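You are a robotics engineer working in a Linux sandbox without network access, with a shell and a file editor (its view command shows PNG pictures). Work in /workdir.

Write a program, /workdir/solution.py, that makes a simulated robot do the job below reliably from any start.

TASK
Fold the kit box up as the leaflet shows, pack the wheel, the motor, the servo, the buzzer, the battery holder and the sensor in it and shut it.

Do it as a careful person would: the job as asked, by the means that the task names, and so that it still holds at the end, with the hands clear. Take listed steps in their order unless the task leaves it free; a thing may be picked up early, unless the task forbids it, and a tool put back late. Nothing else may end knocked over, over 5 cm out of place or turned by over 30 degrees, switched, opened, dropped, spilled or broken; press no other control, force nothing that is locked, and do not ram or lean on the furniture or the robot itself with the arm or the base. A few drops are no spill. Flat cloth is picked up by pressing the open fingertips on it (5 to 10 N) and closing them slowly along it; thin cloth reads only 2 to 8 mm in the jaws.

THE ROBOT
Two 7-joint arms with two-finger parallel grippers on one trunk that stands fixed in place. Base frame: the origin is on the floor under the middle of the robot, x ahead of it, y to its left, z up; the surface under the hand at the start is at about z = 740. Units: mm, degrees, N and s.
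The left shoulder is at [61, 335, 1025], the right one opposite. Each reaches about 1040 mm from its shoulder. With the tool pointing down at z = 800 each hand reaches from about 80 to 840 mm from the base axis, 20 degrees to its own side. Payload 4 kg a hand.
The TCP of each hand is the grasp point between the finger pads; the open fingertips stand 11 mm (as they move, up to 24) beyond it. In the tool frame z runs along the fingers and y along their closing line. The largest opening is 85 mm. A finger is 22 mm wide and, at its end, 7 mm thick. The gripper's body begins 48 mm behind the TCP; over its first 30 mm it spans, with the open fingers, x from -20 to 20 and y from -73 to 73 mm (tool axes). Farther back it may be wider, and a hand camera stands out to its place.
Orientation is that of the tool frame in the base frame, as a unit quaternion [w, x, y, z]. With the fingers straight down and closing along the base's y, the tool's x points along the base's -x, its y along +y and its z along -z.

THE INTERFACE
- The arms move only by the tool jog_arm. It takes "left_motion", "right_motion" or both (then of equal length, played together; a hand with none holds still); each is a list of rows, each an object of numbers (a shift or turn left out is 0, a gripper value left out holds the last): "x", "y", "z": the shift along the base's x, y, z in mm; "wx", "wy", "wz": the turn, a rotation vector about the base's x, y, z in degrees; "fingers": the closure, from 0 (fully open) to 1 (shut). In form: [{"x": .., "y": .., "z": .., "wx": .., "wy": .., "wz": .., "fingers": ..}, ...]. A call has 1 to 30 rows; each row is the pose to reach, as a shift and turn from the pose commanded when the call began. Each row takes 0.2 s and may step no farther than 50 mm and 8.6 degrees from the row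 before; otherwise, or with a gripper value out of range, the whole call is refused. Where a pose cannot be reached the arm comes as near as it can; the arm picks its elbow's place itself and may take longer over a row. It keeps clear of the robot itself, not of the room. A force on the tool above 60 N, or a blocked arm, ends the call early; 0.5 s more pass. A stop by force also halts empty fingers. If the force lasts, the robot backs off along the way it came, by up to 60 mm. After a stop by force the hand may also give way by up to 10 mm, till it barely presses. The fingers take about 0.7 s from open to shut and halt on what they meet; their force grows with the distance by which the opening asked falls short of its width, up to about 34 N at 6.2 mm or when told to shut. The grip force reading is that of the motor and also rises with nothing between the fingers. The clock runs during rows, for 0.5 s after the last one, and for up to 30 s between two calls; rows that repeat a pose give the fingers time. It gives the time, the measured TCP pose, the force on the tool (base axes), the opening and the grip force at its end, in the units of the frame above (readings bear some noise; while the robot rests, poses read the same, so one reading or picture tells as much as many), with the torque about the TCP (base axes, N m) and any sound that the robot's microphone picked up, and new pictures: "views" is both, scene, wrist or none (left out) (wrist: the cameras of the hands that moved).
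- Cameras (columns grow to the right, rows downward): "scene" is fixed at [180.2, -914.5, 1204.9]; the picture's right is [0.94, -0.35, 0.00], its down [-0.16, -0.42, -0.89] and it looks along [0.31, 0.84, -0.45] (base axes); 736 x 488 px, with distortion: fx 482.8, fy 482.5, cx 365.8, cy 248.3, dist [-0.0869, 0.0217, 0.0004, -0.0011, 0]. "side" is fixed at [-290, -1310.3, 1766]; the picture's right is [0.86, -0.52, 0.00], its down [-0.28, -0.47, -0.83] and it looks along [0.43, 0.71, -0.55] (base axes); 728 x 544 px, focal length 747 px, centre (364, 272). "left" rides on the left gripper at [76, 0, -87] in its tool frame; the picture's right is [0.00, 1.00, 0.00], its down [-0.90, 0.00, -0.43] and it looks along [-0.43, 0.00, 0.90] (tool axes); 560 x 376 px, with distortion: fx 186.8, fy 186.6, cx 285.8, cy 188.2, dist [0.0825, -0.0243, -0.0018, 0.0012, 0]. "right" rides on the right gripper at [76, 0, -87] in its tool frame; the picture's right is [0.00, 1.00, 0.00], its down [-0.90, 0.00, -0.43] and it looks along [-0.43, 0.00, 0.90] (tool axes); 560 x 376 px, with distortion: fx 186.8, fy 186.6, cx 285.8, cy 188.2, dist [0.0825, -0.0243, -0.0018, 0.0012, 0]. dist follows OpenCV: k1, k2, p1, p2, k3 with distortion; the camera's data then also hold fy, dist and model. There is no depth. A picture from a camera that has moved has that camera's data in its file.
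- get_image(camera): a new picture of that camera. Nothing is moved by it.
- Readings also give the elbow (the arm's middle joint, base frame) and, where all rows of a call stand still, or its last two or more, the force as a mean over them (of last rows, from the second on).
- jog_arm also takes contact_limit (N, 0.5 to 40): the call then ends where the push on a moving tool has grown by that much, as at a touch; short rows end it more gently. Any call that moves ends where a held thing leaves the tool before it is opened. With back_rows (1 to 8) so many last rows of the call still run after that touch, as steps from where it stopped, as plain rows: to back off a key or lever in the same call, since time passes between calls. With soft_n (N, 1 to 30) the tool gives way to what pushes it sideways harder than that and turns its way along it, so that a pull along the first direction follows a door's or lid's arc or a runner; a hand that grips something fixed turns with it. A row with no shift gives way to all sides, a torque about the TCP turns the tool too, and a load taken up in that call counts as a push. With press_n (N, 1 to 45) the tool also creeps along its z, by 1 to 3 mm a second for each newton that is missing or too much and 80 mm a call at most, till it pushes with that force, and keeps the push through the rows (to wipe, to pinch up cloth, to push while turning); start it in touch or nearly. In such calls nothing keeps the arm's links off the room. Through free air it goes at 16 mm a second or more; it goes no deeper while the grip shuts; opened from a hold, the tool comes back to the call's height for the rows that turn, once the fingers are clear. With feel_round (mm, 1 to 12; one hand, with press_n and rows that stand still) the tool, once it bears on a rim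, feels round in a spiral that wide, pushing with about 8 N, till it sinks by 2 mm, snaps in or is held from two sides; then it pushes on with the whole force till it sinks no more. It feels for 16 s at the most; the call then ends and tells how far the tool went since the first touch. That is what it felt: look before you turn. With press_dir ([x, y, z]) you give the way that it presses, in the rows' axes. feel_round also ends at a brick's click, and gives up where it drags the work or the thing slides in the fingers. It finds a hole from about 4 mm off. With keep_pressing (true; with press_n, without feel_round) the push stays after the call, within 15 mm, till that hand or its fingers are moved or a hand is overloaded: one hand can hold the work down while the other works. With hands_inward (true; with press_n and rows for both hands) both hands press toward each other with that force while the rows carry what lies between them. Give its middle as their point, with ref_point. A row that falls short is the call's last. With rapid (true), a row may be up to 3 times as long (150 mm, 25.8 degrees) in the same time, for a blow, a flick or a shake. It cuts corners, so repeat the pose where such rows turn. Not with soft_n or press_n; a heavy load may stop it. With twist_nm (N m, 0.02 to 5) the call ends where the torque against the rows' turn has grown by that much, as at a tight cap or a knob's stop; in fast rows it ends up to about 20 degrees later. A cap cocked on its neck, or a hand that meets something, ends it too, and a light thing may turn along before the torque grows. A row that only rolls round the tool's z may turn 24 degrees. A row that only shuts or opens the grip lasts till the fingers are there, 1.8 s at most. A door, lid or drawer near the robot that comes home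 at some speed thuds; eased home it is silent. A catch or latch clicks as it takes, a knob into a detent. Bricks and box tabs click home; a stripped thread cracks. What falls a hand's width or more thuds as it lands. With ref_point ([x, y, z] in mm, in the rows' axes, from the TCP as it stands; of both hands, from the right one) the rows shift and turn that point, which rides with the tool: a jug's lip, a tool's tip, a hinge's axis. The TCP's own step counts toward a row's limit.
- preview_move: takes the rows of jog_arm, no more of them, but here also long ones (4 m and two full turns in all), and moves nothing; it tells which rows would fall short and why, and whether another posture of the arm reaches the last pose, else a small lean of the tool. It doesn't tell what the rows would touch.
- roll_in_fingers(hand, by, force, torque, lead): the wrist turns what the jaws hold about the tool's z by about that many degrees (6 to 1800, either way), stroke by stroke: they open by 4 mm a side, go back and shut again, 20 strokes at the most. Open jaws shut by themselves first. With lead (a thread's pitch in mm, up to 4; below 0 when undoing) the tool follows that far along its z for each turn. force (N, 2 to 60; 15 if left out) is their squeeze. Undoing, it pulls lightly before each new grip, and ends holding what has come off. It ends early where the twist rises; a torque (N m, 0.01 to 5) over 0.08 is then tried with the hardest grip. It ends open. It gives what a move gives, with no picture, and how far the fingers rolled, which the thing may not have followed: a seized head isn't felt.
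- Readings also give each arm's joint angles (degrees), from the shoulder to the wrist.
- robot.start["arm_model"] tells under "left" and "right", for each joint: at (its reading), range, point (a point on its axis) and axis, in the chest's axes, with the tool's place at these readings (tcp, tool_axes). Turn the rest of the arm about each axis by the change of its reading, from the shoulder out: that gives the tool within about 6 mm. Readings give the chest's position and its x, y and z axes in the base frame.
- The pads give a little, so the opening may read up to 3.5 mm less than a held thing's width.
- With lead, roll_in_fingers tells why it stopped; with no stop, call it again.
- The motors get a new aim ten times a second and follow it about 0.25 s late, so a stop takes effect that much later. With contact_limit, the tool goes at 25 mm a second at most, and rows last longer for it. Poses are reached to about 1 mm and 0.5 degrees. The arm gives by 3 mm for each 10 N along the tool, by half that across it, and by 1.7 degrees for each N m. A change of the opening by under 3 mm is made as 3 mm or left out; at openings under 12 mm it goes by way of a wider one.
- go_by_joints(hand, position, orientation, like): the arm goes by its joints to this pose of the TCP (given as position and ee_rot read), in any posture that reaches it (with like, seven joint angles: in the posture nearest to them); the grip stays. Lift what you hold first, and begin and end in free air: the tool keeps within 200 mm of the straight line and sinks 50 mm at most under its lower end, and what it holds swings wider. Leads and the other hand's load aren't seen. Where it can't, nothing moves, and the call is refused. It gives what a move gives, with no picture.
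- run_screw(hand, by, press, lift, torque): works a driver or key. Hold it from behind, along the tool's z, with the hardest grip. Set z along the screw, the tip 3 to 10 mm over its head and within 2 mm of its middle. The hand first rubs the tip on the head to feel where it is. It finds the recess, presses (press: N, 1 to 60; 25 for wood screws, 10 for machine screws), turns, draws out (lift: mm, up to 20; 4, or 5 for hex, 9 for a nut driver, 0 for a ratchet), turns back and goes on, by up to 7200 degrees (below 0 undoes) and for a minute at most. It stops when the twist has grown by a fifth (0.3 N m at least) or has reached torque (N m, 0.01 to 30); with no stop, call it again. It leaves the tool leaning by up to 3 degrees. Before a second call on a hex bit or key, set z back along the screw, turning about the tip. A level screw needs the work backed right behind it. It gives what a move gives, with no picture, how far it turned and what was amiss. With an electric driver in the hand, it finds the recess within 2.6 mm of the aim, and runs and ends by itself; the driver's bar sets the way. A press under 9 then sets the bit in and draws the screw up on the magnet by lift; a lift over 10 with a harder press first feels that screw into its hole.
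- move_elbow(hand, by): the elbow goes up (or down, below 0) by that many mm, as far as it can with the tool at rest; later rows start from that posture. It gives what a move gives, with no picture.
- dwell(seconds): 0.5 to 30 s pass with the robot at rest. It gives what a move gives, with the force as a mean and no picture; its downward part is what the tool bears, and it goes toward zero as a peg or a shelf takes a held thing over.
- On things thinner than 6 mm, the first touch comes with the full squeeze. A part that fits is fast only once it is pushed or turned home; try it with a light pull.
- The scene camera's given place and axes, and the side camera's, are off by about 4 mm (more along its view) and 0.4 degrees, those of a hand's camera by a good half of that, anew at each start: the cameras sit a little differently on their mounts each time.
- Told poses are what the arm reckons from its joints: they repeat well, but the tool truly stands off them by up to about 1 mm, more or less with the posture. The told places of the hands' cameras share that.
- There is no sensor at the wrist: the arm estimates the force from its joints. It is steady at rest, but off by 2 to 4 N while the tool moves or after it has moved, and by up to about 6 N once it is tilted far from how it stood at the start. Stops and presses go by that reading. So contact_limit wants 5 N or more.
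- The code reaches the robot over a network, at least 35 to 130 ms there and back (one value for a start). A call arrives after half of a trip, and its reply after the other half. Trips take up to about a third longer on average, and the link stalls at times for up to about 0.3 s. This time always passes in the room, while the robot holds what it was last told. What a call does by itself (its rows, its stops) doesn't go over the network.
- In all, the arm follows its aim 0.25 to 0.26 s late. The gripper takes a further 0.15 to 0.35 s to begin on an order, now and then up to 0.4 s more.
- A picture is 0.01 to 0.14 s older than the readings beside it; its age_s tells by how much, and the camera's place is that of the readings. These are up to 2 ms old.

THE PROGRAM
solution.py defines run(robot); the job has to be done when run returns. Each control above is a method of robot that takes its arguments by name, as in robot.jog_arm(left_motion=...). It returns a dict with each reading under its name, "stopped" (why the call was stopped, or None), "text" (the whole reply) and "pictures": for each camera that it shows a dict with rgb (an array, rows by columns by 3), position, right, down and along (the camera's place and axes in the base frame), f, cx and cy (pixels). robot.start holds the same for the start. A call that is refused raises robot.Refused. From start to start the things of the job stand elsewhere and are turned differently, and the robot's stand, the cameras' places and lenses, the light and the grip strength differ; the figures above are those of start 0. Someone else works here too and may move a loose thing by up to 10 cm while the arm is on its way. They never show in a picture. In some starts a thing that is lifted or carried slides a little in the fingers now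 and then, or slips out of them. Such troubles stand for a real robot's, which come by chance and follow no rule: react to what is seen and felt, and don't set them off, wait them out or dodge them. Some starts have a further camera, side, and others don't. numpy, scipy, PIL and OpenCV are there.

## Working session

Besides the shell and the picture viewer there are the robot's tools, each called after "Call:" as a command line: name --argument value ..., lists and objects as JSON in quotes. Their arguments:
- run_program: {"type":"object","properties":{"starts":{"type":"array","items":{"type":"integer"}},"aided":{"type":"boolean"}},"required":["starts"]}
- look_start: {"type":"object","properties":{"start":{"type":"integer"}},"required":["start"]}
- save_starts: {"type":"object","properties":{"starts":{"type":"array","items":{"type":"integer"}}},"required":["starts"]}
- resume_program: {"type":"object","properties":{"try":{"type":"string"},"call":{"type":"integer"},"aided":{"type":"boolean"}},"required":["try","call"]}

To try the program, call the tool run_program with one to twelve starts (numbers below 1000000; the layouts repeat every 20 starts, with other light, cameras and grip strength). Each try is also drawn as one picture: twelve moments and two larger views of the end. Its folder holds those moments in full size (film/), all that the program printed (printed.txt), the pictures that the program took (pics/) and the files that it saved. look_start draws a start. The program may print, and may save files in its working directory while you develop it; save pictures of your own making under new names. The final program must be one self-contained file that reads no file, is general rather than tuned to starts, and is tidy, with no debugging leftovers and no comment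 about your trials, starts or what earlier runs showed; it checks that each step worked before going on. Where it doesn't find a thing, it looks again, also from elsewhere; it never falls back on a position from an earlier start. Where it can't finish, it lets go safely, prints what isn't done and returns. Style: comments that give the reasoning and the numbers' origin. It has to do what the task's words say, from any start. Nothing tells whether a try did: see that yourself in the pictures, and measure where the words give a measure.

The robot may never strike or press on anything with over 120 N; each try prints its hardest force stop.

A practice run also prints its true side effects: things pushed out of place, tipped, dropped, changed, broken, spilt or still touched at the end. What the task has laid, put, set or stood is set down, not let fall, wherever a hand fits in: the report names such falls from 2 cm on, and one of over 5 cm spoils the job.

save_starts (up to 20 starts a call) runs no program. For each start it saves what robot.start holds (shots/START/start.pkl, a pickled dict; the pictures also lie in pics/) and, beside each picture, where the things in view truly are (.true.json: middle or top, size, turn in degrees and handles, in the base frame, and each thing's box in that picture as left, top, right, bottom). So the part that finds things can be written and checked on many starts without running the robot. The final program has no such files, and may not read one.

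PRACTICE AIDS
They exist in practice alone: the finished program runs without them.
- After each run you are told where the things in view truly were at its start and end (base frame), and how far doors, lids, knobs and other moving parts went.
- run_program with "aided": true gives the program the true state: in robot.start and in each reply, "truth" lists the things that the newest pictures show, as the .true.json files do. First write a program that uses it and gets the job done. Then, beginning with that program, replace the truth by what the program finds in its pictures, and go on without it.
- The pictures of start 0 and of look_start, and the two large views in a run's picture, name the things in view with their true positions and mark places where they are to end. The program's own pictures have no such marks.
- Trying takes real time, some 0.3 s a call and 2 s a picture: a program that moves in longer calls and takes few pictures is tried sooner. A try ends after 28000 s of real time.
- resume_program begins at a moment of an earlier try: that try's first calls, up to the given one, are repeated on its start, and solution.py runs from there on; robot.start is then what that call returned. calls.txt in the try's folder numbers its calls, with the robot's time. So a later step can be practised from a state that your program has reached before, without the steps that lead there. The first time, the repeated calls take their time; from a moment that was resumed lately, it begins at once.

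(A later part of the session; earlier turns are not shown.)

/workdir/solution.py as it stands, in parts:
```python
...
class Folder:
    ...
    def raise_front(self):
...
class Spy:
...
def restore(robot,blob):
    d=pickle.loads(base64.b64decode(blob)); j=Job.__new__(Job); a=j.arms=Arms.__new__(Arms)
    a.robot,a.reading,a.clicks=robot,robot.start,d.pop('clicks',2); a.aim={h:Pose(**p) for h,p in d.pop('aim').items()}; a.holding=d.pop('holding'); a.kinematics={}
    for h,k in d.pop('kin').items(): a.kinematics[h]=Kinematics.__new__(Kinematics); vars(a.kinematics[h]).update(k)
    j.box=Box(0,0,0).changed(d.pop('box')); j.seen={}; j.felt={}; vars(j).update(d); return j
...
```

Call:
run_program --starts '[6,7,11,12,13,14,15,16,17,18]' --aided true

```text
start 6: the program ran to its end; ended at 1137 s after 501 calls; force stops 0; side effects: none; picture: runs/076_start6/film.png
truly, at the start (base frame, mm): kit box middle [454.0, -112.0, 741.0], turned -158.0 degrees; wheel middle [541.0, 137.0, 758.0], turned 157.0 degrees; kit box inside top [454.0, -113.0, 743.0], turned -158.0 degrees; motor middle [575.0, 222.0, 760.0], turned -111.0 degrees; servo middle [503.0, 254.0, 759.0], turned -116.0 degrees; buzzer middle [464.0, 171.0, 758.0], turned -118.0 degrees; battery holder middle [614.0, 311.0, 758.0], turned -115.0 degrees; sensor middle [540.0, 342.0, 758.0], turned -110.0 degrees; kit box front wall middle [410.0, -2.0, 741.0], turned to -0.0 degrees (shut 90.0, open 0.0); kit box wall top middle [398.0, 26.0, 741.0], turned to -0.0 degrees (shut 90.0, open 0.0); kit box inner wall middle [387.0, 53.0, 741.0], turned to -0.0 degrees (shut 90.0, open 0.0); kit box right front ear middle [296.0, -48.0, 741.0], turned to -0.0 degrees (shut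 90.0, open 0.0); kit box right side middle [339.0, -157.0, 741.0], turned to 0.0 degrees (shut 90.0, open 0.0); kit box left front ear middle [524.0, 43.0, 741.0], turned to -0.0 degrees (shut 90.0, open 0.0); kit box left side middle [568.0, -66.0, 741.0], turned to 0.0 degrees (shut 90.0, open 0.0); goods board middle [542.0, 246.0, 744.0], turned 157.0 degrees
truly, at the end (base frame, mm): kit box middle [458.0, -196.0, 741.0], turned -180.0 degrees; wheel middle [405.0, -220.0, 752.0], turned 35.0 degrees; kit box inside top [458.0, -198.0, 743.0], turned -180.0 degrees; motor middle [462.0, -162.0, 754.0], turned -90.0 degrees; servo middle [511.0, -222.0, 753.0], turned 180.0 degrees; buzzer middle [416.0, -152.0, 752.0], turned -92.0 degrees; battery holder middle [457.0, -234.0, 752.0], turned -89.0 degrees; sensor middle [504.0, -154.0, 752.0], turned -90.0 degrees; kit box right lid wing middle [367.0, -200.0, 773.0], turned to 92.3 degrees (shut 90.0, open 0.0); kit box right side middle [361.0, -196.0, 768.0], turned to 89.7 degrees (shut 90.0, open 0.0); kit box lid middle [458.0, -203.0, 794.0], turned to 93.0 degrees (shut 90.0, open 0.0); kit box right back ear middle [391.0, -284.0, 768.0], turned to 89.5 degrees (shut 90.0, open 0.0); kit box right front ear middle [390.0, -108.0, 768.0], turned to 89.6 degrees (shut 90.0, open 0.0); kit box wall top middle [458.0, -107.0, 794.0], turned to 93.8 degrees (shut 90.0, open 0.0); kit box back wall middle [458.0, -289.0, 768.0], turned to 87.7 degrees (shut 90.0, open 0.0); kit box lid flap middle [458.0, -116.0, 770.0], turned to 86.8 degrees (shut 90.0, open 0.0)
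truly, parts that move: kit box front wall turns from 90 (shut) to 0 (open) degrees: -0 at the start, -0 to 90.5 on the way, 89.5 at the end; kit box wall top turns from 90 (shut) to 0 (open) degrees: -0 at the start, -0 to 98.2 on the way, 93.8 at the end; kit box inner wall turns from 90 (shut) to 0 (open) degrees: -0 at the start, -0 to 108.3 on the way, 85.4 at the end; kit box right front ear turns from 90 (shut) to 0 (open) degrees: -0 at the start, -28 to 147.3 on the way, 89.6 at the end; kit box right side turns from 90 (shut) to 0 (open) degrees: 0 at the start, 0 to 147 on the way, 89.7 at the end; kit box left front ear turns from 90 (shut) to 0 (open) degrees: -0 at the start, -38.6 to 148.1 on the way, 89.6 at the end; kit box left side turns from 90 (shut) to 0 (open) degrees: 0 at the start, 0 to 149.5 on the way, 89.7 at the end; kit box back wall turns from 90 (shut) to 0 (open) degrees: -0 at the start, -0.5 to 90.5 on the way, 87.7 at the end

start 7: the program ran to its end; ended at 1120 s after 481 calls; force stops 0; side effects: none; picture: runs/076_start7/film.png
truly, at the start (base frame, mm): kit box middle [488.0, -133.0, 741.0], turned -162.0 degrees; wheel middle [500.0, 175.0, 758.0], turned 168.0 degrees; kit box inside top [489.0, -134.0, 743.0], turned -162.0 degrees; motor middle [517.0, 265.0, 760.0], turned -100.0 degrees; servo middle [439.0, 282.0, 759.0], turned -105.0 degrees; buzzer middle [417.0, 193.0, 758.0], turned -107.0 degrees; battery holder middle [537.0, 360.0, 758.0], turned -104.0 degrees; sensor middle [458.0, 376.0, 758.0], turned -99.0 degrees; kit box wall top middle [442.0, 8.0, 741.0], turned to -0.0 degrees (shut 90.0, open 0.0); kit box inner wall middle [432.0, 36.0, 741.0], turned to -0.0 degrees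 (shut 90.0, open 0.0); kit box right front ear middle [335.0, -60.0, 741.0], turned to -0.0 degrees (shut 90.0, open 0.0); kit box front wall middle [451.0, -20.0, 741.0], turned to -0.0 degrees (shut 90.0, open 0.0); goods board middle [479.0, 282.0, 744.0], turned 168.0 degrees; kit box right side middle [372.0, -171.0, 741.0], turned to 0.0 degrees (shut 90.0, open 0.0); kit box left front ear middle [568.0, 18.0, 741.0], turned to -0.0 degrees (shut 90.0, open 0.0); kit box left side middle [605.0, -94.0, 741.0], turned to 0.0 degrees (shut 90.0, open 0.0)
truly, at the end (base frame, mm): kit box middle [459.0, -198.0, 741.0], turned -180.0 degrees; wheel middle [406.0, -222.0, 752.0], turned -180.0 degrees; kit box inside top [459.0, -200.0, 743.0], turned -180.0 degrees; motor middle [463.0, -163.0, 754.0], turned -89.0 degrees; servo middle [512.0, -223.0, 753.0], turned -179.0 degrees; buzzer middle [416.0, -153.0, 752.0], turned -91.0 degrees; battery holder middle [460.0, -236.0, 752.0], turned -89.0 degrees; kit box right lid wing middle [368.0, -203.0, 773.0], turned to 92.0 degrees (shut 90.0, open 0.0); kit box right side middle [362.0, -199.0, 768.0], turned to 89.8 degrees (shut 90.0, open 0.0); kit box lid middle [459.0, -205.0, 794.0], turned to 92.9 degrees (shut 90.0, open 0.0); kit box right back ear middle [392.0, -287.0, 768.0], turned to 89.5 degrees (shut 90.0, open 0.0); kit box right front ear middle [391.0, -110.0, 768.0], turned to 89.6 degrees (shut 90.0, open 0.0); kit box wall top middle [458.0, -110.0, 794.0], turned to 94.5 degrees (shut 90.0, open 0.0); kit box back wall middle [460.0, -291.0, 768.0], turned to 87.6 degrees (shut 90.0, open 0.0); kit box lid flap middle [458.0, -118.0, 771.0], turned to 86.9 degrees (shut 90.0, open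 0.0); kit box inner wall middle [458.0, -114.0, 768.0], turned to 84.7 degrees (shut 90.0, open 0.0)
truly, parts that move: kit box wall top turns from 90 (shut) to 0 (open) degrees: -0 at the start, -0.4 to 98.3 on the way, 94.5 at the end; kit box inner wall turns from 90 (shut) to 0 (open) degrees: -0 at the start, -0.8 to 109.4 on the way, 84.7 at the end; kit box right front ear turns from 90 (shut) to 0 (open) degrees: -0 at the start, -32.7 to 147.6 on the way, 89.6 at the end; kit box front wall turns from 90 (shut) to 0 (open) degrees: -0 at the start, -0 to 90.5 on the way, 89.5 at the end; kit box right side turns from 90 (shut) to 0 (open) degrees: 0 at the start, 0 to 148 on the way, 89.8 at the end; kit box left front ear turns from 90 (shut) to 0 (open) degrees: -0 at the start, -35.5 to 148.4 on the way, 89.6 at the end; kit box left side turns from 90 (shut) to 0 (open) degrees: 0 at the start, 0 to 148.8 on the way, 89.8 at the end; kit box back wall turns from 90 (shut) to 0 (open) degrees: -0 at the start, -0.2 to 90.5 on the way, 87.6 at the end

start 11: the program ran to its end; ended at 912 s after 341 calls; force stops 0; side effects: none; picture: runs/076_start11/film.png
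truly, at the start (base frame, mm): kit box middle [477.0, -133.0, 741.0], turned 159.0 degrees; wheel middle [500.0, 188.0, 758.0], turned 130.0 degrees; kit box inside top [476.0, -135.0, 743.0], turned 159.0 degrees; motor middle [570.0, 248.0, 760.0], turned -138.0 degrees; servo middle [519.0, 309.0, 759.0], turned -143.0 degrees; buzzer middle [447.0, 253.0, 758.0], turned -145.0 degrees; battery holder middle [644.0, 310.0, 758.0], turned -142.0 degrees; sensor middle [593.0, 371.0, 758.0], turned -137.0 degrees; goods board middle [551.0, 284.0, 744.0], turned 130.0 degrees; kit box right side middle [362.0, -90.0, 741.0], turned to 0.0 degrees (shut 90.0, open 0.0); kit box right front ear middle [404.0, 20.0, 741.0], turned to -0.0 degrees (shut 90.0, open 0.0); kit box front wall middle [519.0, -23.0, 741.0], turned to -0.0 degrees (shut 90.0, open 0.0); kit box wall top middle [530.0, 5.0, 741.0], turned to -0.0 degrees (shut 90.0, open 0.0); kit box right back ear middle [320.0, -199.0, 741.0], turned to 0.0 degrees (shut 90.0, open 0.0); kit box inner wall middle [540.0, 32.0, 741.0], turned to -0.0 degrees (shut 90.0, open 0.0); kit box back wall middle [435.0, -244.0, 741.0], turned to -0.0 degrees (shut 90.0, open 0.0)
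truly, at the end (base frame, mm): kit box middle [458.0, -144.0, 741.0], turned 170.0 degrees; wheel middle [500.0, 188.0, 758.0], turned 130.0 degrees; kit box inside top [458.0, -145.0, 743.0], turned 170.0 degrees; motor middle [570.0, 248.0, 760.0], turned -138.0 degrees; servo middle [519.0, 309.0, 759.0], turned -143.0 degrees; buzzer middle [447.0, 253.0, 758.0], turned -145.0 degrees; battery holder middle [644.0, 310.0, 758.0], turned -142.0 degrees; sensor middle [593.0, 371.0, 758.0], turned -137.0 degrees; kit box inner wall middle [482.0, -14.0, 782.0], turned to 10.3 degrees (shut 90.0, open 0.0); kit box left back ear middle [512.0, -246.0, 771.0], turned to 85.0 degrees (shut 90.0, open 0.0); kit box right back ear middle [372.0, -220.0, 772.0], turned to 85.2 degrees (shut 90.0, open 0.0); kit box back wall middle [437.0, -260.0, 741.0], turned to 0.0 degrees (shut 90.0, open 0.0); kit box right front ear middle [405.0, -41.0, 772.0], turned to 84.5 degrees (shut 90.0, open 0.0); kit box wall top middle [484.0, -3.0, 754.0], turned to 93.2 degrees (shut 90.0, open 0.0); kit box left front ear middle [544.0, -67.0, 771.0], turned to 85.2 degrees (shut 90.0, open 0.0); kit box lid middle [417.0, -371.0, 741.0], turned to -0.0 degrees (shut 90.0, open 0.0)
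truly, parts that move: kit box right side turns from 90 (shut) to 0 (open) degrees: 0 at the start, 0 to 147 on the way, 82.5 at the end; kit box right front ear turns from 90 (shut) to 0 (open) degrees: -0 at the start, -28.1 to 147.9 on the way, 84.5 at the end; kit box front wall turns from 90 (shut) to 0 (open) degrees: -0 at the start, -0.3 to 31.8 on the way, 10.3 at the end; kit box wall top turns from 90 (shut) to 0 (open) degrees: -0 at the start, -0 to 156.7 on the way, 93.2 at the end; kit box right back ear turns from 90 (shut) to 0 (open) degrees: 0 at the start, -28 to 147.9 on the way, 85.2 at the end; kit box inner wall turns from 90 (shut) to 0 (open) degrees: -0 at the start, -0 to 23 on the way, 10.3 at the end; kit box back wall turns from 90 (shut) to 0 (open) degrees: -0 at the start, -0 to 0.4 on the way, 0 at the end; kit box left back ear turns from 90 (shut) to 0 (open) degrees: 0 at the start, -37.8 to 147.7 on the way, 85 at the end

start 12: the program ran to its end; ended at 1131 s after 499 calls; force stops 0; side effects: none; picture: runs/076_start12/film.png
truly, at the start (base frame, mm): kit box middle [398.0, -117.0, 741.0], turned 180.0 degrees; wheel middle [494.0, 358.0, 758.0], turned -69.0 degrees; kit box inside top [398.0, -119.0, 743.0], turned 180.0 degrees; motor middle [409.0, 323.0, 760.0], turned 23.0 degrees; servo middle [438.0, 249.0, 759.0], turned 18.0 degrees; buzzer middle [525.0, 280.0, 758.0], turned 16.0 degrees; battery holder middle [320.0, 287.0, 758.0], turned 19.0 degrees; sensor middle [349.0, 213.0, 758.0], turned 24.0 degrees; box leaflet middle [702.0, -98.0, 873.0], turned -80.0 degrees; kit box left side middle [521.0, -118.0, 741.0], turned to 0.0 degrees (shut 90.0, open 0.0); kit box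 left front ear middle [521.0, 0.0, 741.0], turned to -0.0 degrees (shut 90.0, open 0.0); kit box left back ear middle [521.0, -235.0, 741.0], turned to 0.0 degrees (shut 90.0, open 0.0); kit box front wall middle [398.0, 1.0, 741.0], turned to -0.0 degrees (shut 90.0, open 0.0); kit box wall top middle [399.0, 31.0, 741.0], turned to -0.0 degrees (shut 90.0, open 0.0); kit box inner wall middle [399.0, 60.0, 741.0], turned to -0.0 degrees (shut 90.0, open 0.0); kit box back wall middle [398.0, -236.0, 741.0], turned to -0.0 degrees (shut 90.0, open 0.0)
truly, at the end (base frame, mm): kit box middle [459.0, -197.0, 741.0], turned -180.0 degrees; kit box inside top [459.0, -198.0, 743.0], turned -180.0 degrees; motor middle [463.0, -163.0, 754.0], turned -90.0 degrees; servo middle [512.0, -223.0, 753.0], turned 1.0 degrees; battery holder middle [460.0, -238.0, 752.0], turned -90.0 degrees; sensor middle [505.0, -153.0, 752.0], turned 91.0 degrees; kit box right lid wing middle [367.0, -201.0, 773.0], turned to 89.2 degrees (shut 90.0, open 0.0); kit box right side middle [362.0, -197.0, 768.0], turned to 89.8 degrees (shut 90.0, open 0.0); kit box lid middle [459.0, -204.0, 794.0], turned to 92.9 degrees (shut 90.0, open 0.0); kit box right back ear middle [392.0, -286.0, 768.0], turned to 89.5 degrees (shut 90.0, open 0.0); kit box right front ear middle [391.0, -109.0, 768.0], turned to 89.6 degrees (shut 90.0, open 0.0); kit box wall top middle [459.0, -108.0, 794.0], turned to 94.3 degrees (shut 90.0, open 0.0); kit box back wall middle [459.0, -289.0, 768.0], turned to 87.6 degrees (shut 90.0, open 0.0); kit box lid flap middle [459.0, -117.0, 771.0], turned to 86.9 degrees (shut 90.0, open 0.0); kit box inner wall middle [459.0, -112.0, 768.0], turned to 84.9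 degrees (shut 90.0, open 0.0); kit box front wall middle [459.0, -105.0, 768.0], turned to 89.5 degrees (shut 90.0, open 0.0)
truly, parts that move: kit box left side turns from 90 (shut) to 0 (open) degrees: 0 at the start, 0 to 154.2 on the way, 90 at the end; kit box left front ear turns from 90 (shut) to 0 (open) degrees: -0 at the start, -56.2 to 148.3 on the way, 89.6 at the end; kit box left back ear turns from 90 (shut) to 0 (open) degrees: 0 at the start, -56.1 to 148 on the way, 89.5 at the end; kit box front wall turns from 90 (shut) to 0 (open) degrees: -0 at the start, -0 to 90.6 on the way, 89.5 at the end; kit box wall top turns from 90 (shut) to 0 (open) degrees: -0 at the start, -0 to 98.3 on the way, 94.3 at the end; kit box inner wall turns from 90 (shut) to 0 (open) degrees: -0 at the start, -0.7 to 108.8 on the way, 84.9 at the end; kit box back wall turns from 90 (shut) to 0 (open) degrees: -0 at the start, -0.2 to 90.5 on the way, 87.6 at the end; kit box right side turns from 90 (shut) to 0 (open) degrees: 0 at the start, 0 to 147.1 on the way, 89.8 at the end

start 13: the program ran to its end; ended at 1162 s after 504 calls; force stops 0; side effects: none; picture: runs/076_start13/film.png
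truly, at the start (base frame, mm): kit box middle [454.0, -43.0, 741.0], turned 161.0 degrees; wheel middle [488.0, 440.0, 758.0], turned -23.0 degrees; kit box inside top [454.0, -44.0, 743.0], turned 161.0 degrees; motor middle [454.0, 355.0, 760.0], turned 69.0 degrees; servo middle [527.0, 324.0, 759.0], turned 64.0 degrees; buzzer middle [566.0, 408.0, 758.0], turned 62.0 degrees; battery holder middle [417.0, 267.0, 758.0], turned 65.0 degrees; sensor middle [490.0, 235.0, 758.0], turned 70.0 degrees; kit box right front ear middle [377.0, 109.0, 741.0], turned to -0.0 degrees (shut 90.0, open 0.0); kit box right side middle [338.0, -2.0, 741.0], turned to 0.0 degrees (shut 90.0, open 0.0); kit box front wall middle [493.0, 69.0, 741.0], turned to -0.0 degrees (shut 90.0, open 0.0); kit box wall top middle [503.0, 97.0, 741.0], turned to -0.0 degrees (shut 90.0, open 0.0); kit box inner wall middle [513.0, 125.0, 741.0], turned to -0.0 degrees (shut 90.0, open 0.0); kit box right back ear middle [299.0, -113.0, 741.0], turned to 0.0 degrees (shut 90.0, open 0.0); kit box back wall middle [415.0, -154.0, 741.0], turned to -0.0 degrees (shut 90.0, open 0.0); kit box left front ear middle [609.0, 27.0, 741.0], turned to -0.0 degrees (shut 90.0, open 0.0)
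truly, at the end (base frame, mm): kit box middle [460.0, -198.0, 741.0], turned 180.0 degrees; wheel middle [405.0, -222.0, 752.0], turned -38.0 degrees; kit box inside top [460.0, -199.0, 743.0], turned 180.0 degrees; motor middle [463.0, -160.0, 754.0], turned 90.0 degrees; servo middle [512.0, -224.0, 753.0], turned 0.0 degrees; buzzer middle [418.0, -152.0, 752.0], turned 91.0 degrees; battery holder middle [460.0, -236.0, 752.0], turned 90.0 degrees; sensor middle [508.0, -155.0, 752.0], turned 89.0 degrees; kit box right lid wing middle [369.0, -201.0, 773.0], turned to 92.2 degrees (shut 90.0, open 0.0); kit box right side middle [363.0, -197.0, 768.0], turned to 89.8 degrees (shut 90.0, open 0.0); kit box lid middle [460.0, -205.0, 793.0], turned to 93.0 degrees (shut 90.0, open 0.0); kit box right back ear middle [392.0, -286.0, 768.0], turned to 89.5 degrees (shut 90.0, open 0.0); kit box right front ear middle [393.0, -109.0, 768.0], turned to 89.6 degrees (shut 90.0, open 0.0); kit box wall top middle [460.0, -109.0, 794.0], turned to 94.6 degrees (shut 90.0, open 0.0); kit box back wall middle [459.0, -290.0, 768.0], turned to 87.7 degrees (shut 90.0, open 0.0); kit box lid flap middle [460.0, -117.0, 770.0], turned to 86.7 degrees (shut 90.0, open 0.0)
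truly, parts that move: kit box right front ear turns from 90 (shut) to 0 (open) degrees: -0 at the start, -27.9 to 147.8 on the way, 89.6 at the end; kit box right side turns from 90 (shut) to 0 (open) degrees: 0 at the start, 0 to 146.9 on the way, 89.8 at the end; kit box front wall turns from 90 (shut) to 0 (open) degrees: -0 at the start, -0 to 90.5 on the way, 89.5 at the end; kit box wall top turns from 90 (shut) to 0 (open) degrees: -0 at the start, -0.6 to 98.5 on the way, 94.6 at the end; kit box inner wall turns from 90 (shut) to 0 (open) degrees: -0 at the start, -0.8 to 108.1 on the way, 84.6 at the end; kit box right back ear turns from 90 (shut) to 0 (open) degrees: 0 at the start, -27.9 to 148.1 on the way, 89.5 at the end; kit box back wall turns from 90 (shut) to 0 (open) degrees: -0 at the start, -0.3 to 90.5 on the way, 87.7 at the end; kit box left front ear turns from 90 (shut) to 0 (open) degrees: -0 at the start, -39.6 to 148.1 on the way, 89.6 at the end

start 14: the program ran to its end; ended at 1113 s after 500 calls; force stops 0; side effects: none; picture: runs/076_start14/film.png
truly, at the start (base frame, mm): kit box middle [441.0, -39.0, 741.0], turned -173.0 degrees; wheel middle [552.0, 321.0, 758.0], turned -144.0 degrees; kit box inside top [441.0, -41.0, 743.0], turned -173.0 degrees; motor middle [497.0, 394.0, 760.0], turned -52.0 degrees; servo middle [433.0, 348.0, 759.0], turned -57.0 degrees; buzzer middle [484.0, 272.0, 758.0], turned -59.0 degrees; battery holder middle [440.0, 472.0, 758.0], turned -56.0 degrees; sensor middle [376.0, 425.0, 758.0], turned -51.0 degrees; kit box front wall middle [427.0, 78.0, 741.0], turned to -0.0 degrees (shut 90.0, open 0.0); kit box right front ear middle [305.0, 63.0, 741.0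], turned to -0.0 degrees (shut 90.0, open 0.0); kit box wall top middle [423.0, 108.0, 741.0], turned to -0.0 degrees (shut 90.0, open 0.0); kit box inner wall middle [420.0, 137.0, 741.0], turned to -0.0 degrees (shut 90.0, open 0.0); kit box right side middle [318.0, -54.0, 741.0], turned to 0.0 degrees (shut 90.0, open 0.0); kit box left front ear middle [549.0, 92.0, 741.0], turned to -0.0 degrees (shut 90.0, open 0.0); goods board middle [460.0, 377.0, 744.0], turned -144.0 degrees; kit box left side middle [563.0, -25.0, 741.0], turned to 0.0 degrees (shut 90.0, open 0.0)
truly, at the end (base frame, mm): kit box middle [461.0, -197.0, 741.0], turned -180.0 degrees; wheel middle [407.0, -221.0, 752.0], turned -144.0 degrees; kit box inside top [461.0, -198.0, 743.0], turned -180.0 degrees; motor middle [465.0, -162.0, 754.0], turned -90.0 degrees; servo middle [515.0, -223.0, 753.0], turned -180.0 degrees; buzzer middle [419.0, -151.0, 752.0], turned -90.0 degrees; battery holder middle [461.0, -237.0, 752.0], turned -90.0 degrees; sensor middle [508.0, -154.0, 752.0], turned -90.0 degrees; kit box right lid wing middle [369.0, -201.0, 772.0], turned to 88.1 degrees (shut 90.0, open 0.0); kit box right side middle [365.0, -197.0, 768.0], turned to 89.7 degrees (shut 90.0, open 0.0); kit box lid middle [461.0, -204.0, 793.0], turned to 93.1 degrees (shut 90.0, open 0.0); kit box right back ear middle [394.0, -285.0, 768.0], turned to 89.5 degrees (shut 90.0, open 0.0); kit box right front ear middle [394.0, -108.0, 768.0], turned to 89.6 degrees (shut 90.0, open 0.0); kit box back wall middle [462.0, -289.0, 768.0], turned to 87.7 degrees (shut 90.0, open 0.0); kit box wall top middle [461.0, -108.0, 794.0], turned to 94.2 degrees (shut 90.0, open 0.0); kit box lid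 flap middle [461.0, -116.0, 770.0], turned to 86.6 degrees (shut 90.0, open 0.0)
truly, parts that move: kit box front wall turns from 90 (shut) to 0 (open) degrees: -0 at the start, -0 to 90.5 on the way, 89.5 at the end; kit box right front ear turns from 90 (shut) to 0 (open) degrees: -0 at the start, -27.1 to 148.2 on the way, 89.6 at the end; kit box wall top turns from 90 (shut) to 0 (open) degrees: -0 at the start, -0.2 to 98.3 on the way, 94.2 at the end; kit box inner wall turns from 90 (shut) to 0 (open) degrees: -0 at the start, -0.8 to 108.5 on the way, 85 at the end; kit box right side turns from 90 (shut) to 0 (open) degrees: 0 at the start, 0 to 146.1 on the way, 89.7 at the end; kit box left front ear turns from 90 (shut) to 0 (open) degrees: -0 at the start, -51 to 148 on the way, 89.6 at the end; kit box left side turns from 90 (shut) to 0 (open) degrees: 0 at the start, 0 to 152.8 on the way, 89.8 at the end; kit box back wall turns from 90 (shut) to 0 (open) degrees: -0 at the start, -0.1 to 90.5 on the way, 87.7 at the end

start 15: the program ran to its end; ended at 1165 s after 532 calls; force stops 1, the hardest at 60 N; side effects: none; picture: runs/076_start15/film.png
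truly, at the start (base frame, mm): kit box middle [412.0, -80.0, 741.0], turned -164.0 degrees; wheel middle [518.0, 267.0, 758.0], turned -90.0 degrees; kit box inside top [413.0, -82.0, 743.0], turned -164.0 degrees; motor middle [427.0, 265.0, 760.0], turned 2.0 degrees; servo middle [427.0, 186.0, 759.0], turned -3.0 degrees; buzzer middle [518.0, 183.0, 758.0], turned -5.0 degrees; battery holder middle [330.0, 264.0, 758.0], turned -2.0 degrees; sensor middle [330.0, 184.0, 758.0], turned 3.0 degrees; goods board middle [418.0, 225.0, 744.0], turned -90.0 degrees; kit box front wall middle [380.0, 34.0, 741.0], turned to -0.0 degrees (shut 90.0, open 0.0); kit box right side middle [294.0, -114.0, 741.0], turned to 0.0 degrees (shut 90.0, open 0.0); kit box wall top middle [371.0, 62.0, 741.0], turned to -0.0 degrees (shut 90.0, open 0.0); kit box right front ear middle [262.0, -1.0, 741.0], turned to -0.0 degrees (shut 90.0, open 0.0); kit box inner wall middle [363.0, 91.0, 741.0], turned to -0.0 degrees (shut 90.0, open 0.0); kit box left side middle [531.0, -46.0, 741.0], turned to 0.0 degrees (shut 90.0, open 0.0); kit box back wall middle [445.0, -194.0, 741.0], turned to -0.0 degrees (shut 90.0, open 0.0)
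truly, at the end (base frame, mm): kit box middle [458.0, -197.0, 741.0], turned -180.0 degrees; wheel middle [404.0, -221.0, 752.0], turned -179.0 degrees; kit box inside top [458.0, -198.0, 743.0], turned -180.0 degrees; motor middle [461.0, -162.0, 754.0], turned -90.0 degrees; servo middle [511.0, -223.0, 753.0], turned 0.0 degrees; buzzer middle [415.0, -152.0, 752.0], turned -89.0 degrees; battery holder middle [459.0, -236.0, 752.0], turned -89.0 degrees; sensor middle [505.0, -154.0, 752.0], turned -90.0 degrees; kit box right lid wing middle [365.0, -200.0, 773.0], turned to 88.0 degrees (shut 90.0, open 0.0); kit box right side middle [362.0, -197.0, 768.0], turned to 89.7 degrees (shut 90.0, open 0.0); kit box lid middle [458.0, -204.0, 794.0], turned to 92.8 degrees (shut 90.0, open 0.0); kit box right back ear middle [391.0, -285.0, 768.0], turned to 89.5 degrees (shut 90.0, open 0.0); kit box right front ear middle [391.0, -108.0, 768.0], turned to 89.6 degrees (shut 90.0, open 0.0); kit box wall top middle [458.0, -108.0, 794.0], turned to 94.2 degrees (shut 90.0, open 0.0); kit box back wall middle [458.0, -289.0, 768.0], turned to 87.6 degrees (shut 90.0, open 0.0); kit box lid flap middle [458.0, -116.0, 771.0], turned to 86.9 degrees (shut 90.0, open 0.0)
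truly, parts that move: kit box front wall turns from 90 (shut) to 0 (open) degrees: -0 at the start, -0 to 90.5 on the way, 89.5 at the end; kit box right side turns from 90 (shut) to 0 (open) degrees: 0 at the start, 0 to 149.1 on the way, 89.7 at the end; kit box wall top turns from 90 (shut) to 0 (open) degrees: -0 at the start, -0 to 98.3 on the way, 94.2 at the end; kit box right front ear turns from 90 (shut) to 0 (open) degrees: -0 at the start, -37.2 to 147.5 on the way, 89.6 at the end; kit box inner wall turns from 90 (shut) to 0 (open) degrees: -0 at the start, -0 to 108.7 on the way, 85 at the end; kit box left side turns from 90 (shut) to 0 (open) degrees: 0 at the start, 0 to 153.8 on the way, 90.1 at the end; kit box back wall turns from 90 (shut) to 0 (open) degrees: -0 at the start, -0.5 to 90.5 on the way, 87.6 at the end; kit box right back ear turns from 90 (shut) to 0 (open) degrees: 0 at the start, -37.2 to 146.9 on the way, 89.5 at the end

start 16: the program ran to its end; ended at 1162 s after 499 calls; force stops 0; side effects: none; picture: runs/076_start16/film.png
truly, at the start (base frame, mm): kit box middle [382.0, -95.0, 741.0], turned 168.0 degrees; wheel middle [469.0, 286.0, 758.0], turned -84.0 degrees; kit box inside top [382.0, -97.0, 743.0], turned 168.0 degrees; motor middle [378.0, 275.0, 760.0], turned 8.0 degrees; servo middle [386.0, 196.0, 759.0], turned 3.0 degrees; buzzer middle [478.0, 203.0, 758.0], turned 1.0 degrees; battery holder middle [282.0, 265.0, 758.0], turned 4.0 degrees; sensor middle [291.0, 185.0, 758.0], turned 9.0 degrees; kit box front wall middle [407.0, 21.0, 741.0], turned to -0.0 degrees (shut 90.0, open 0.0); kit box wall top middle [413.0, 50.0, 741.0], turned to -0.0 degrees (shut 90.0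, open 0.0); kit box inner wall middle [419.0, 79.0, 741.0], turned to -0.0 degrees (shut 90.0, open 0.0); kit box right front ear middle [286.0, 46.0, 741.0], turned to -0.0 degrees (shut 90.0, open 0.0); kit box right side middle [262.0, -69.0, 741.0], turned to 0.0 degrees (shut 90.0, open 0.0); kit box left front ear middle [527.0, -6.0, 741.0], turned to -0.0 degrees (shut 90.0, open 0.0); kit box left side middle [502.0, -121.0, 741.0], turned to 0.0 degrees (shut 90.0, open 0.0); kit box back wall middle [357.0, -211.0, 741.0], turned to -0.0 degrees (shut 90.0, open 0.0)
truly, at the end (base frame, mm): kit box middle [450.0, -198.0, 741.0], turned 180.0 degrees; wheel middle [396.0, -222.0, 752.0], turned 143.0 degrees; kit box inside top [450.0, -200.0, 743.0], turned 180.0 degrees; motor middle [454.0, -162.0, 754.0], turned -90.0 degrees; servo middle [503.0, -225.0, 753.0], turned 0.0 degrees; buzzer middle [407.0, -152.0, 752.0], turned -92.0 degrees; battery holder middle [450.0, -239.0, 752.0], turned 90.0 degrees; sensor middle [497.0, -153.0, 752.0], turned -90.0 degrees; kit box right lid wing middle [358.0, -202.0, 773.0], turned to 89.7 degrees (shut 90.0, open 0.0); kit box right side middle [353.0, -198.0, 768.0], turned to 89.4 degrees (shut 90.0, open 0.0); kit box lid middle [450.0, -206.0, 794.0], turned to 92.9 degrees (shut 90.0, open 0.0); kit box right back ear middle [382.0, -287.0, 768.0], turned to 89.5 degrees (shut 90.0, open 0.0); kit box right front ear middle [383.0, -110.0, 768.0], turned to 89.6 degrees (shut 90.0, open 0.0); kit box wall top middle [450.0, -110.0, 794.0], turned to 91.6 degrees (shut 90.0, open 0.0); kit box back wall middle [450.0, -291.0, 768.0], turned to 87.6 degrees (shut 90.0, open 0.0); kit box lid flap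 middle [450.0, -118.0, 771.0], turned to 86.9 degrees (shut 90.0, open 0.0)
truly, parts that move: kit box front wall turns from 90 (shut) to 0 (open) degrees: -0 at the start, -0 to 90.6 on the way, 89.5 at the end; kit box wall top turns from 90 (shut) to 0 (open) degrees: -0 at the start, -0.1 to 98.4 on the way, 91.6 at the end; kit box inner wall turns from 90 (shut) to 0 (open) degrees: -0 at the start, -0.6 to 109.5 on the way, 87.6 at the end; kit box right front ear turns from 90 (shut) to 0 (open) degrees: -0 at the start, -28.6 to 148 on the way, 89.6 at the end; kit box right side turns from 90 (shut) to 0 (open) degrees: 0 at the start, 0 to 147.1 on the way, 89.4 at the end; kit box left front ear turns from 90 (shut) to 0 (open) degrees: -0 at the start, -59 to 148.1 on the way, 89.6 at the end; kit box left side turns from 90 (shut) to 0 (open) degrees: 0 at the start, 0 to 155.1 on the way, 90.1 at the end; kit box back wall turns from 90 (shut) to 0 (open) degrees: -0 at the start, -0.2 to 90.5 on the way, 87.6 at the end

start 17: the program ran to its end; ended at 1088 s after 500 calls; force stops 0; side effects: none; picture: runs/076_start17/film.png
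truly, at the start (base frame, mm): kit box middle [458.0, -98.0, 741.0], turned -179.0 degrees; wheel middle [369.0, 191.0, 758.0], turned 88.0 degrees; kit box inside top [458.0, -100.0, 743.0], turned -179.0 degrees; motor middle [460.0, 190.0, 760.0], turned 180.0 degrees; servo middle [464.0, 269.0, 759.0], turned 175.0 degrees; buzzer middle [372.0, 275.0, 758.0], turned 173.0 degrees; battery holder middle [557.0, 186.0, 758.0], turned 176.0 degrees; sensor middle [560.0, 266.0, 758.0], turned -179.0 degrees; kit box front wall middle [455.0, 20.0, 741.0], turned to -0.0 degrees (shut 90.0, open 0.0); kit box right side middle [335.0, -101.0, 741.0], turned to 0.0 degrees (shut 90.0, open 0.0); kit box left side middle [581.0, -95.0, 741.0], turned to 0.0 degrees (shut 90.0, open 0.0); kit box back wall middle [461.0, -217.0, 741.0], turned to -0.0 degrees (shut 90.0, open 0.0); kit box wall top middle [454.0, 50.0, 741.0], turned to -0.0 degrees (shut 90.0, open 0.0); kit box right front ear middle [332.0, 16.0, 741.0], turned to -0.0 degrees (shut 90.0, open 0.0); kit box inner wall middle [454.0, 79.0, 741.0], turned to -0.0 degrees (shut 90.0, open 0.0); kit box left front ear middle [578.0, 22.0, 741.0], turned to -0.0 degrees (shut 90.0, open 0.0)
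truly, at the end (base frame, mm): kit box middle [460.0, -198.0, 741.0], turned 180.0 degrees; wheel middle [406.0, -222.0, 752.0], turned 72.0 degrees; kit box inside top [460.0, -200.0, 743.0], turned 180.0 degrees; motor middle [464.0, -161.0, 754.0], turned 91.0 degrees; servo middle [513.0, -224.0, 753.0], turned -179.0 degrees; buzzer middle [419.0, -151.0, 752.0], turned 79.0 degrees; battery holder middle [460.0, -238.0, 752.0], turned 90.0 degrees; sensor middle [507.0, -153.0, 752.0], turned 90.0 degrees; kit box right lid wing middle [369.0, -202.0, 773.0], turned to 91.6 degrees (shut 90.0, open 0.0); kit box right side middle [363.0, -198.0, 768.0], turned to 89.7 degrees (shut 90.0, open 0.0); kit box lid middle [460.0, -205.0, 794.0], turned to 92.8 degrees (shut 90.0, open 0.0); kit box right back ear middle [393.0, -286.0, 768.0], turned to 89.5 degrees (shut 90.0, open 0.0); kit box right front ear middle [393.0, -109.0, 768.0], turned to 89.6 degrees (shut 90.0, open 0.0); kit box wall top middle [460.0, -109.0, 794.0], turned to 94.1 degrees (shut 90.0, open 0.0); kit box back wall middle [460.0, -291.0, 768.0], turned to 87.6 degrees (shut 90.0, open 0.0); kit box lid flap middle [460.0, -118.0, 771.0], turned to 86.9 degrees (shut 90.0, open 0.0)
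truly, parts that move: kit box front wall turns from 90 (shut) to 0 (open) degrees: -0 at the start, -0 to 90.5 on the way, 89.5 at the end; kit box right side turns from 90 (shut) to 0 (open) degrees: 0 at the start, 0 to 147 on the way, 89.7 at the end; kit box left side turns from 90 (shut) to 0 (open) degrees: 0 at the start, 0 to 152.8 on the way, 89.8 at the end; kit box back wall turns from 90 (shut) to 0 (open) degrees: -0 at the start, -0.9 to 90.5 on the way, 87.6 at the end; kit box wall top turns from 90 (shut) to 0 (open) degrees: -0 at the start, -0 to 98.1 on the way, 94.1 at the end; kit box right front ear turns from 90 (shut) to 0 (open) degrees: -0 at the start, -28.3 to 148.1 on the way, 89.6 at the end; kit box inner wall turns from 90 (shut) to 0 (open) degrees: -0 at the start, -0.2 to 109.1 on the way, 85.1 at the end; kit box left front ear turns from 90 (shut) to 0 (open) degrees: -0 at the start, -50.9 to 148.4 on the way, 89.6 at the end

start 18: the program ran to its end; ended at 1253 s after 557 calls; force stops 0; side effects: none; picture: runs/076_start18/film.png
truly, at the start (base frame, mm): kit box middle [376.0, -79.0, 741.0], turned -179.0 degrees; wheel middle [543.0, 255.0, 758.0], turned -131.0 degrees; kit box inside top [376.0, -81.0, 743.0], turned -179.0 degrees; motor middle [473.0, 314.0, 760.0], turned -39.0 degrees; servo middle [421.0, 254.0, 759.0], turned -44.0 degrees; buzzer middle [488.0, 192.0, 758.0], turned -46.0 degrees; battery holder middle [401.0, 377.0, 758.0], turned -43.0 degrees; sensor middle [348.0, 317.0, 758.0], turned -38.0 degrees; kit box front wall middle [374.0, 39.0, 741.0], turned to -0.0 degrees (shut 90.0, open 0.0); kit box wall top middle [374.0, 69.0, 741.0], turned to -0.0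 degrees (shut 90.0, open 0.0); kit box inner wall middle [373.0, 98.0, 741.0], turned to -0.0 degrees (shut 90.0, open 0.0); kit box left side middle [499.0, -77.0, 741.0], turned to 0.0 degrees (shut 90.0, open 0.0); kit box right side middle [253.0, -81.0, 741.0], turned to 0.0 degrees (shut 90.0, open 0.0); kit box left front ear middle [497.0, 40.0, 741.0], turned to -0.0 degrees (shut 90.0, open 0.0); kit box right front ear middle [251.0, 37.0, 741.0], turned to -0.0 degrees (shut 90.0, open 0.0); kit box back wall middle [378.0, -197.0, 741.0], turned to -0.0 degrees (shut 90.0, open 0.0)
truly, at the end (base frame, mm): kit box middle [446.0, -197.0, 741.0], turned -180.0 degrees; wheel middle [393.0, -222.0, 752.0], turned -142.0 degrees; kit box inside top [446.0, -199.0, 743.0], turned -180.0 degrees; motor middle [450.0, -161.0, 754.0], turned -89.0 degrees; servo middle [501.0, -222.0, 753.0], turned 1.0 degrees; buzzer middle [403.0, -153.0, 752.0], turned -88.0 degrees; sensor middle [493.0, -155.0, 752.0], turned -89.0 degrees; kit box right lid wing middle [354.0, -202.0, 773.0], turned to 90.5 degrees (shut 90.0, open 0.0); kit box right side middle [349.0, -198.0, 768.0], turned to 89.7 degrees (shut 90.0, open 0.0); kit box lid middle [446.0, -205.0, 794.0], turned to 92.9 degrees (shut 90.0, open 0.0); kit box right back ear middle [379.0, -286.0, 768.0], turned to 89.5 degrees (shut 90.0, open 0.0); kit box right front ear middle [378.0, -110.0, 768.0], turned to 89.6 degrees (shut 90.0, open 0.0); kit box wall top middle [445.0, -109.0, 794.0], turned to 94.2 degrees (shut 90.0, open 0.0); kit box back wall middle [446.0, -290.0, 768.0], turned to 87.6 degrees (shut 90.0, open 0.0); kit box lid flap middle [445.0, -117.0, 771.0], turned to 86.8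 degrees (shut 90.0, open 0.0); kit box inner wall middle [445.0, -113.0, 768.0], turned to 85.0 degrees (shut 90.0, open 0.0)
truly, parts that move: kit box front wall turns from 90 (shut) to 0 (open) degrees: -0 at the start, -0 to 90.5 on the way, 89.5 at the end; kit box wall top turns from 90 (shut) to 0 (open) degrees: -0 at the start, -0.1 to 97.6 on the way, 94.2 at the end; kit box inner wall turns from 90 (shut) to 0 (open) degrees: -0 at the start, -0.5 to 108.7 on the way, 85 at the end; kit box left side turns from 90 (shut) to 0 (open) degrees: 0 at the start, 0 to 154 on the way, 90 at the end; kit box right side turns from 90 (shut) to 0 (open) degrees: 0 at the start, 0 to 148 on the way, 89.7 at the end; kit box left front ear turns from 90 (shut) to 0 (open) degrees: -0 at the start, -55.2 to 148.9 on the way, 89.6 at the end; kit box right front ear turns from 90 (shut) to 0 (open) degrees: -0 at the start, -32.6 to 147.4 on the way, 89.6 at the end; kit box back wall turns from 90 (shut) to 0 (open) degrees: -0 at the start, -0.9 to 90.5 on the way, 87.6 at the end
```

```bash
cd /workdir; ./sm 076 | cut -c1-150 | head -120
```

```text
=== 076_start11
[frontup] look 152 460,-142,-9.9 d[0.1, 0.2, -0.2] err[-0.5, -1.8, 0.1] q0.64 front=6/0 (top 13)
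[frontup] CHECK FAILED 152
[frontup] look 159 460,-141,-9.8 d[-0.7, 1.2, 0.1] err[-0.2, -0.6, 0.2] q0.94 (top 13)
[frontup] look 168 459,-142,-10.0 d[-0.3, -1.7, -0.2] err[-0.6, -2.3, 0.0] q0.63 (top 13)
[frontup] look 179 459,-143,-10.0 d[0.0, -0.2, -0.1] err[-0.7, -2.1, 0.0] q0.54 front=21/10 (top 65) (inner 5) (ear-+ 114) (ear++ 114)
[frontup] CHECK FAILED 179
[frontup] look 186 459,-141,-9.9 d[0.2, 1.9, 0.1] err[-0.5, -0.2, 0.1] q0.95 (front 10) (top 65) (inner 5)
[frontup] look 195 459,-141,-9.9 d[0.0, 0.0, 0.0] err[-0.5, -0.2, 0.1] q0.31 (front 10) (top 65) (inner 5)
[frontup] look 198 458,-145,-10.6 d[-1.7, -3.9, -0.7] err[-2.2, -4.1, -0.6] q0.41 (inner 5)
[frontup] look 209 459,-143,-9.9 d[0.0, -0.0, -0.0] err[-0.9, -2.1, 0.1] q0.51 front=37/8 (top 77) (inner 5) (ear++ 93)
[crease] look 221 460,-144,-10.1 d[-0.0, 0.1, 0.1] err[-0.4, -2.6, -0.1] q0.53 front=37/6 top=48/77
[crease] peak 28
[roll] look 247 462,-145,-10.5 d[0.0, 0.0, -0.0] err[1.7, -3.5, -0.5] q0.45 front=94/11 top=93/92 inner=85/9
[roll] CHECK FAILED 247
[roll] look 254 459,-142,-10.0 d[-3.1, 2.4, 0.5] err[-1.4, -0.1, 0.0] q0.89 (front 11) (inner 9)
[roll] look 263 457,-143,-9.7 d[-1.7, -1.4, 0.3] err[-3.1, -1.5, 0.3] q0.48 (inner 9)
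[roll] look 289 461,-145,-10.4 d[0.0, -0.0, -0.0] err[1.2, -2.6, -0.4] q0.45 front=89/10 top=96/93 inner=85/10 (side- 82)
[roll] CHECK FAILED 289
[roll] look 296 458,-143,-10.0 d[-2.9, 1.6, 0.4] err[-0.7, 0.0, 0.0] q0.89 (front 10) (inner 10) (side- 82)
[roll] look 305 455,-146,-9.5 d[-3.1, -2.6, 0.5] err[-3.8, -2.6, 0.5] q0.53 (inner 10) (side- 82)
[roll] look 331 461,-146,-10.6 d[0.0, 0.0, -0.0] err[2.0, -3.1, -0.6] q0.46 front=93/10 top=94/93 inner=85/10 (side+ 83)
[roll] CHECK FAILED 331
[roll] FAIL it hasn't worked in 3 tries
[roll] gap 335 85.2
=== 076_start12
[frontup] elbow 346.0
[roll] look 202 421,-139,-3.1 d[-0.0, -0.0, 0.0] err[-2.3, -0.4, 0.9] q0.60 front=80/90 top=97/89 inner=85/90 (side- 89)
[pack-whe] elbow 355.0
[finished] # finished 499 1131.3 910
=== 076_start13
[frontup] elbow 345.2
[roll] look 202 447,-125,-5.6 d[-0.0, 0.0, 0.0] err[-4.5, -0.9, 0.4] q0.55 front=89/90 top=97/92 inner=86/87 (side- 90) (side+ 90)
[pack-whe] elbow 406.0
[pack-ser] NOTE 402 left hand OOR joint 4 at its end; short by 10.0 mm and 0.0 degrees)
[pack-mot] elbow 353.2
[pack-buz] elbow 380.0
[finished] # finished 504 1162.2 966
=== 076_start14
[frontup] elbow 348.1
[roll] look 203 450,-129,0.4 d[0.0, -0.0, -0.0] err[-3.0, -1.1, 0.4] q0.57 front=80/90 top=97/90 inner=85/90 (side- 89)
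[pack-bat] elbow 432.0
[pack-ser] NOTE 401 left hand OOR joint 4 at its end; short by 11.0 mm and 0.0 degrees)
[pack-ser] elbow 348.2
[pack-mot] elbow 380.0
[pack-sen] elbow 404.0
[finished] # finished 500 1112.9 896
=== 076_start15
[near] STOP 88 stopped in row 7 (left hand): the force on the tool passed its limit at 60 N (the readings are from after the
[near] PRINT Freeing the hands: stopped in row 7 (left hand): the force on the tool passed its limit at 60 N (the readings are from after the stop); t
[near] CHECK FAILED 98
[near] look 110 439,-139,0.8 d[0.6, -0.6, -0.2] err[0.9, -0.3, -0.2] q0.91 (side- 43)
[frontup] elbow 349.1
[crease] look 213 439,-140,1.5 d[0.0, -0.0, -0.0] err[0.9, -0.0, 0.5] q0.81 front=29/29 top=55/48 (inner 8)
[roll] look 234 436,-140,2.0 d[-0.0, -0.0, 0.0] err[-2.7, -0.4, 1.0] q0.56 front=80/90 top=97/89 inner=85/90 (side- 90)
[finished] # finished 532 1165.3 965
=== 076_start16
[roll] look 200 401,-135,-6.4 d[0.0, 0.0, -0.0] err[-1.2, 0.2, 0.6] q0.64 front=90/90 top=100/88 inner=87/91 (side- 89)
[pack-bat] STOP 340 stopped in row 3 (left hand): the held thing left the tool; the commanded pose is now the measured one
[pack-bat] see 347 mot r280 0.00 [372.0, 275.0] g9 err[-5.8, 0.8],2 z9 tilt0
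[pack-bat] see 347 sen r280 0.03 [290.0, 185.0] g9 err[-1.2, 0.4],1 z9 tilt0
[finished] # finished 499 1162.0 974
=== 076_start17
[frontup] elbow 345.8
[crease] look 181 454,-133,-0.8 d[0.0, -0.0, 0.0] err[0.4, -0.8, 0.2] q0.84 front=31/29 top=52/52 (inner 4)
[roll] look 203 452,-131,-0.1 d[-0.0, 0.0, 0.0] err[-2.1, 0.6, 0.9] q0.57 front=81/90 top=97/89 inner=85/90 (side- 89)
[pack-ser] NOTE 400 left hand OOR joint 4 at its end; short by 11.0 mm and 0.0 degrees)
[pack-buz] short 433 5.8 limit 6
[finished] # finished 500 1088.0 904
=== 076_start18
[ear++] look 134 396,-132,-2.5 d[0.3, -0.2, 0.7] err[0.9, -1.3, 0.5] q0.54
[frontup] elbow 355.9
[roll] look 202 394,-133,-2.4 d[-0.1, 0.2, 0.1] err[-2.4, -1.7, 0.6] q0.56 front=80/90 top=98/92 inner=86/87 (side- 90)
[roll] peak 25
[pack-bat] short 362 8.5 limit 6
[pack-bat] elbow 371.2
[pack-whe] STOP 380 stopped in row 11 (left hand): the force on the tool changed by as much as was asked; the commanded pose now l
[pack-whe] short 380 35.7 limit 6
[pack-whe] STOP 382 stopped in row 12 (left hand): the force on the tool changed by as much as was asked; the commanded pose now l
[pack-whe] short 382 10.3 limit 6
[pack-whe] see 388 whe r100 NONE -0.31 ([543.0, 256.0, 758.0], 0)
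[pack-ser] gap 417 0.0
[pack-sen] STOP 486 stopped in row 3 (left hand): the held thing left the tool; the commanded pose is now the measured one
[pack-sen] gap 487 0.0
[pack-sen] see 491 sen r100 NONE -0.12 ([432.0, -65.0, 749.0], 0)
[pack-sen] see 494 sen r280 NONE -0.33 ([432.0, -65.0, 749.0], 0)
[finished] # finished 557 1252.9 1023
=== 076_start6
[roll] look 202 447,-161,3.7 d[0.0, -0.0, 0.0] err[-3.6, -1.2, 0.7] q0.55 front=80/90 top=96/89 inner=85/91 (side- 90) (side+ 90)
[pack-bat] STOP 344 stopped in row 3 (left hand): the held thing left the tool; the commanded pose is now the measured one
[pack-buz] short 435 5.3 limit 6
[pack-sen] elbow 346.0
[finished] # finished 501 1137.0 946
=== 076_start7
[frontup] elbow 343.1
[crease] look 164 463,-141,9.0 d[0.0, 0.0, 0.0] err[0.0, 0.1, -0.0] q0.84 front=31/30 top=53/52 (inner 3)
[roll] look 184 460,-142,9.7 d[-0.0, -0.0, 0.0] err[-3.1, -1.9, 0.7] q0.58 front=79/90 top=95/86 inner=85/93 (side+ 89)
[back] look 191 461,-141,9.1 d[1.5, 0.4, -0.6] err[-0.6, -0.5, 0.1] q0.80 (top 86) (inner 93)
[pack-bat] elbow 360.0
[pack-sen] elbow 366.0
[finished] # finished 481 1120.3 887
```

```bash
cd /workdir && sed -n '/^# near/,/^# ear+-/p' runs/076_start15/log.txt | cut -c1-250; sed -n '68,90p' runs/076_start15/calls.txt | tr '\n' ';'; ./mkd '' '' 076_start11 frontup; cat >> solution.py <<'E'
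CAMS=('scene','left')
def run(robot):
    global SPY; SPY=spy=Spy(robot,RESUME[1]); j=restore(spy,RESUME[2]); spy.job=j; spy.step='x'
    mv=j.move
    def move(side,*poses,**o):
        for p in poses: mv(side,p,**o)
    j.move=move; spy.verbose=1; j.raise_front()
E
```

```text
# near call 61 t=129 real 86
  look 69 433,-138,-0.8 d[-14.6, -5.4, -2.9] err[0.1, -0.1, 0.2] q0.74 (ear++ -25)
  look 78 434,-139,-0.9 d[0.8, -1.0, -0.1] err[-0.1, -0.1, 0.1] q0.90 (ear++ -25)
  STOP 88 stopped in row 7 (left hand): the force on the tool passed its limit at 60 N (the readings are from after the 
  PRINT Freeing the hands: stopped in row 7 (left hand): the force on the tool passed its limit at 60 N (the readings are from after the stop); the commanded pose is now the measured one
  look 98 438,-139,0.8 d[-0.5, -0.1, 0.1] err[0.3, 0.1, -0.2] q0.91 side-=36/43 (ear++ -25)
  CHECK FAILED 98
  look 101 438,-139,1.0 d[-0.0, 0.2, 0.2] err[0.3, 0.3, -0.0] q0.70 (ear+- -25) (ear++ -25)
  look 110 439,-139,0.8 d[0.6, -0.6, -0.2] err[0.9, -0.3, -0.2] q0.91 (side- 43) (ear++ -25)
  STOP 122 stopped in row 5 (right hand): the held thing left the tool; the commanded pose is now the measured one
  look 126 439,-139,0.8 d[0.0, -0.0, -0.0] err[1.4, -0.3, -0.2] q0.85 side-=86/86 (ear-- -16) (ear-+ -16) (ear++ -25)
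# ear+- call 126 t=251 real 181
68 142.6 s jog_arm;69 142.7 s get_image;70 146.8 s go_by_joints;71 148.1 s jog_arm;72 149.0 s jog_arm;73 150.8 s jog_arm;74 152.0 s jog_arm;75 153.1 s jog_arm;76 154.2 s go_by_joints;77 154.9 s jog_arm;78 155.0 s get_image;79 161.9 s go_by_joints;80 162.7 s jog_arm;81 163.8 s jog_arm;82 165.0 s jog_arm;83 166.9 s jog_arm;84 168.5 s jog_arm;85 170.5 s jog_arm;86 173.8 s jog_arm;87 174.8 s jog_arm;88 176.7 s jog_arm;89 177.8 s jog_arm;90 179.6 s jog_arm;resume at call 141
```

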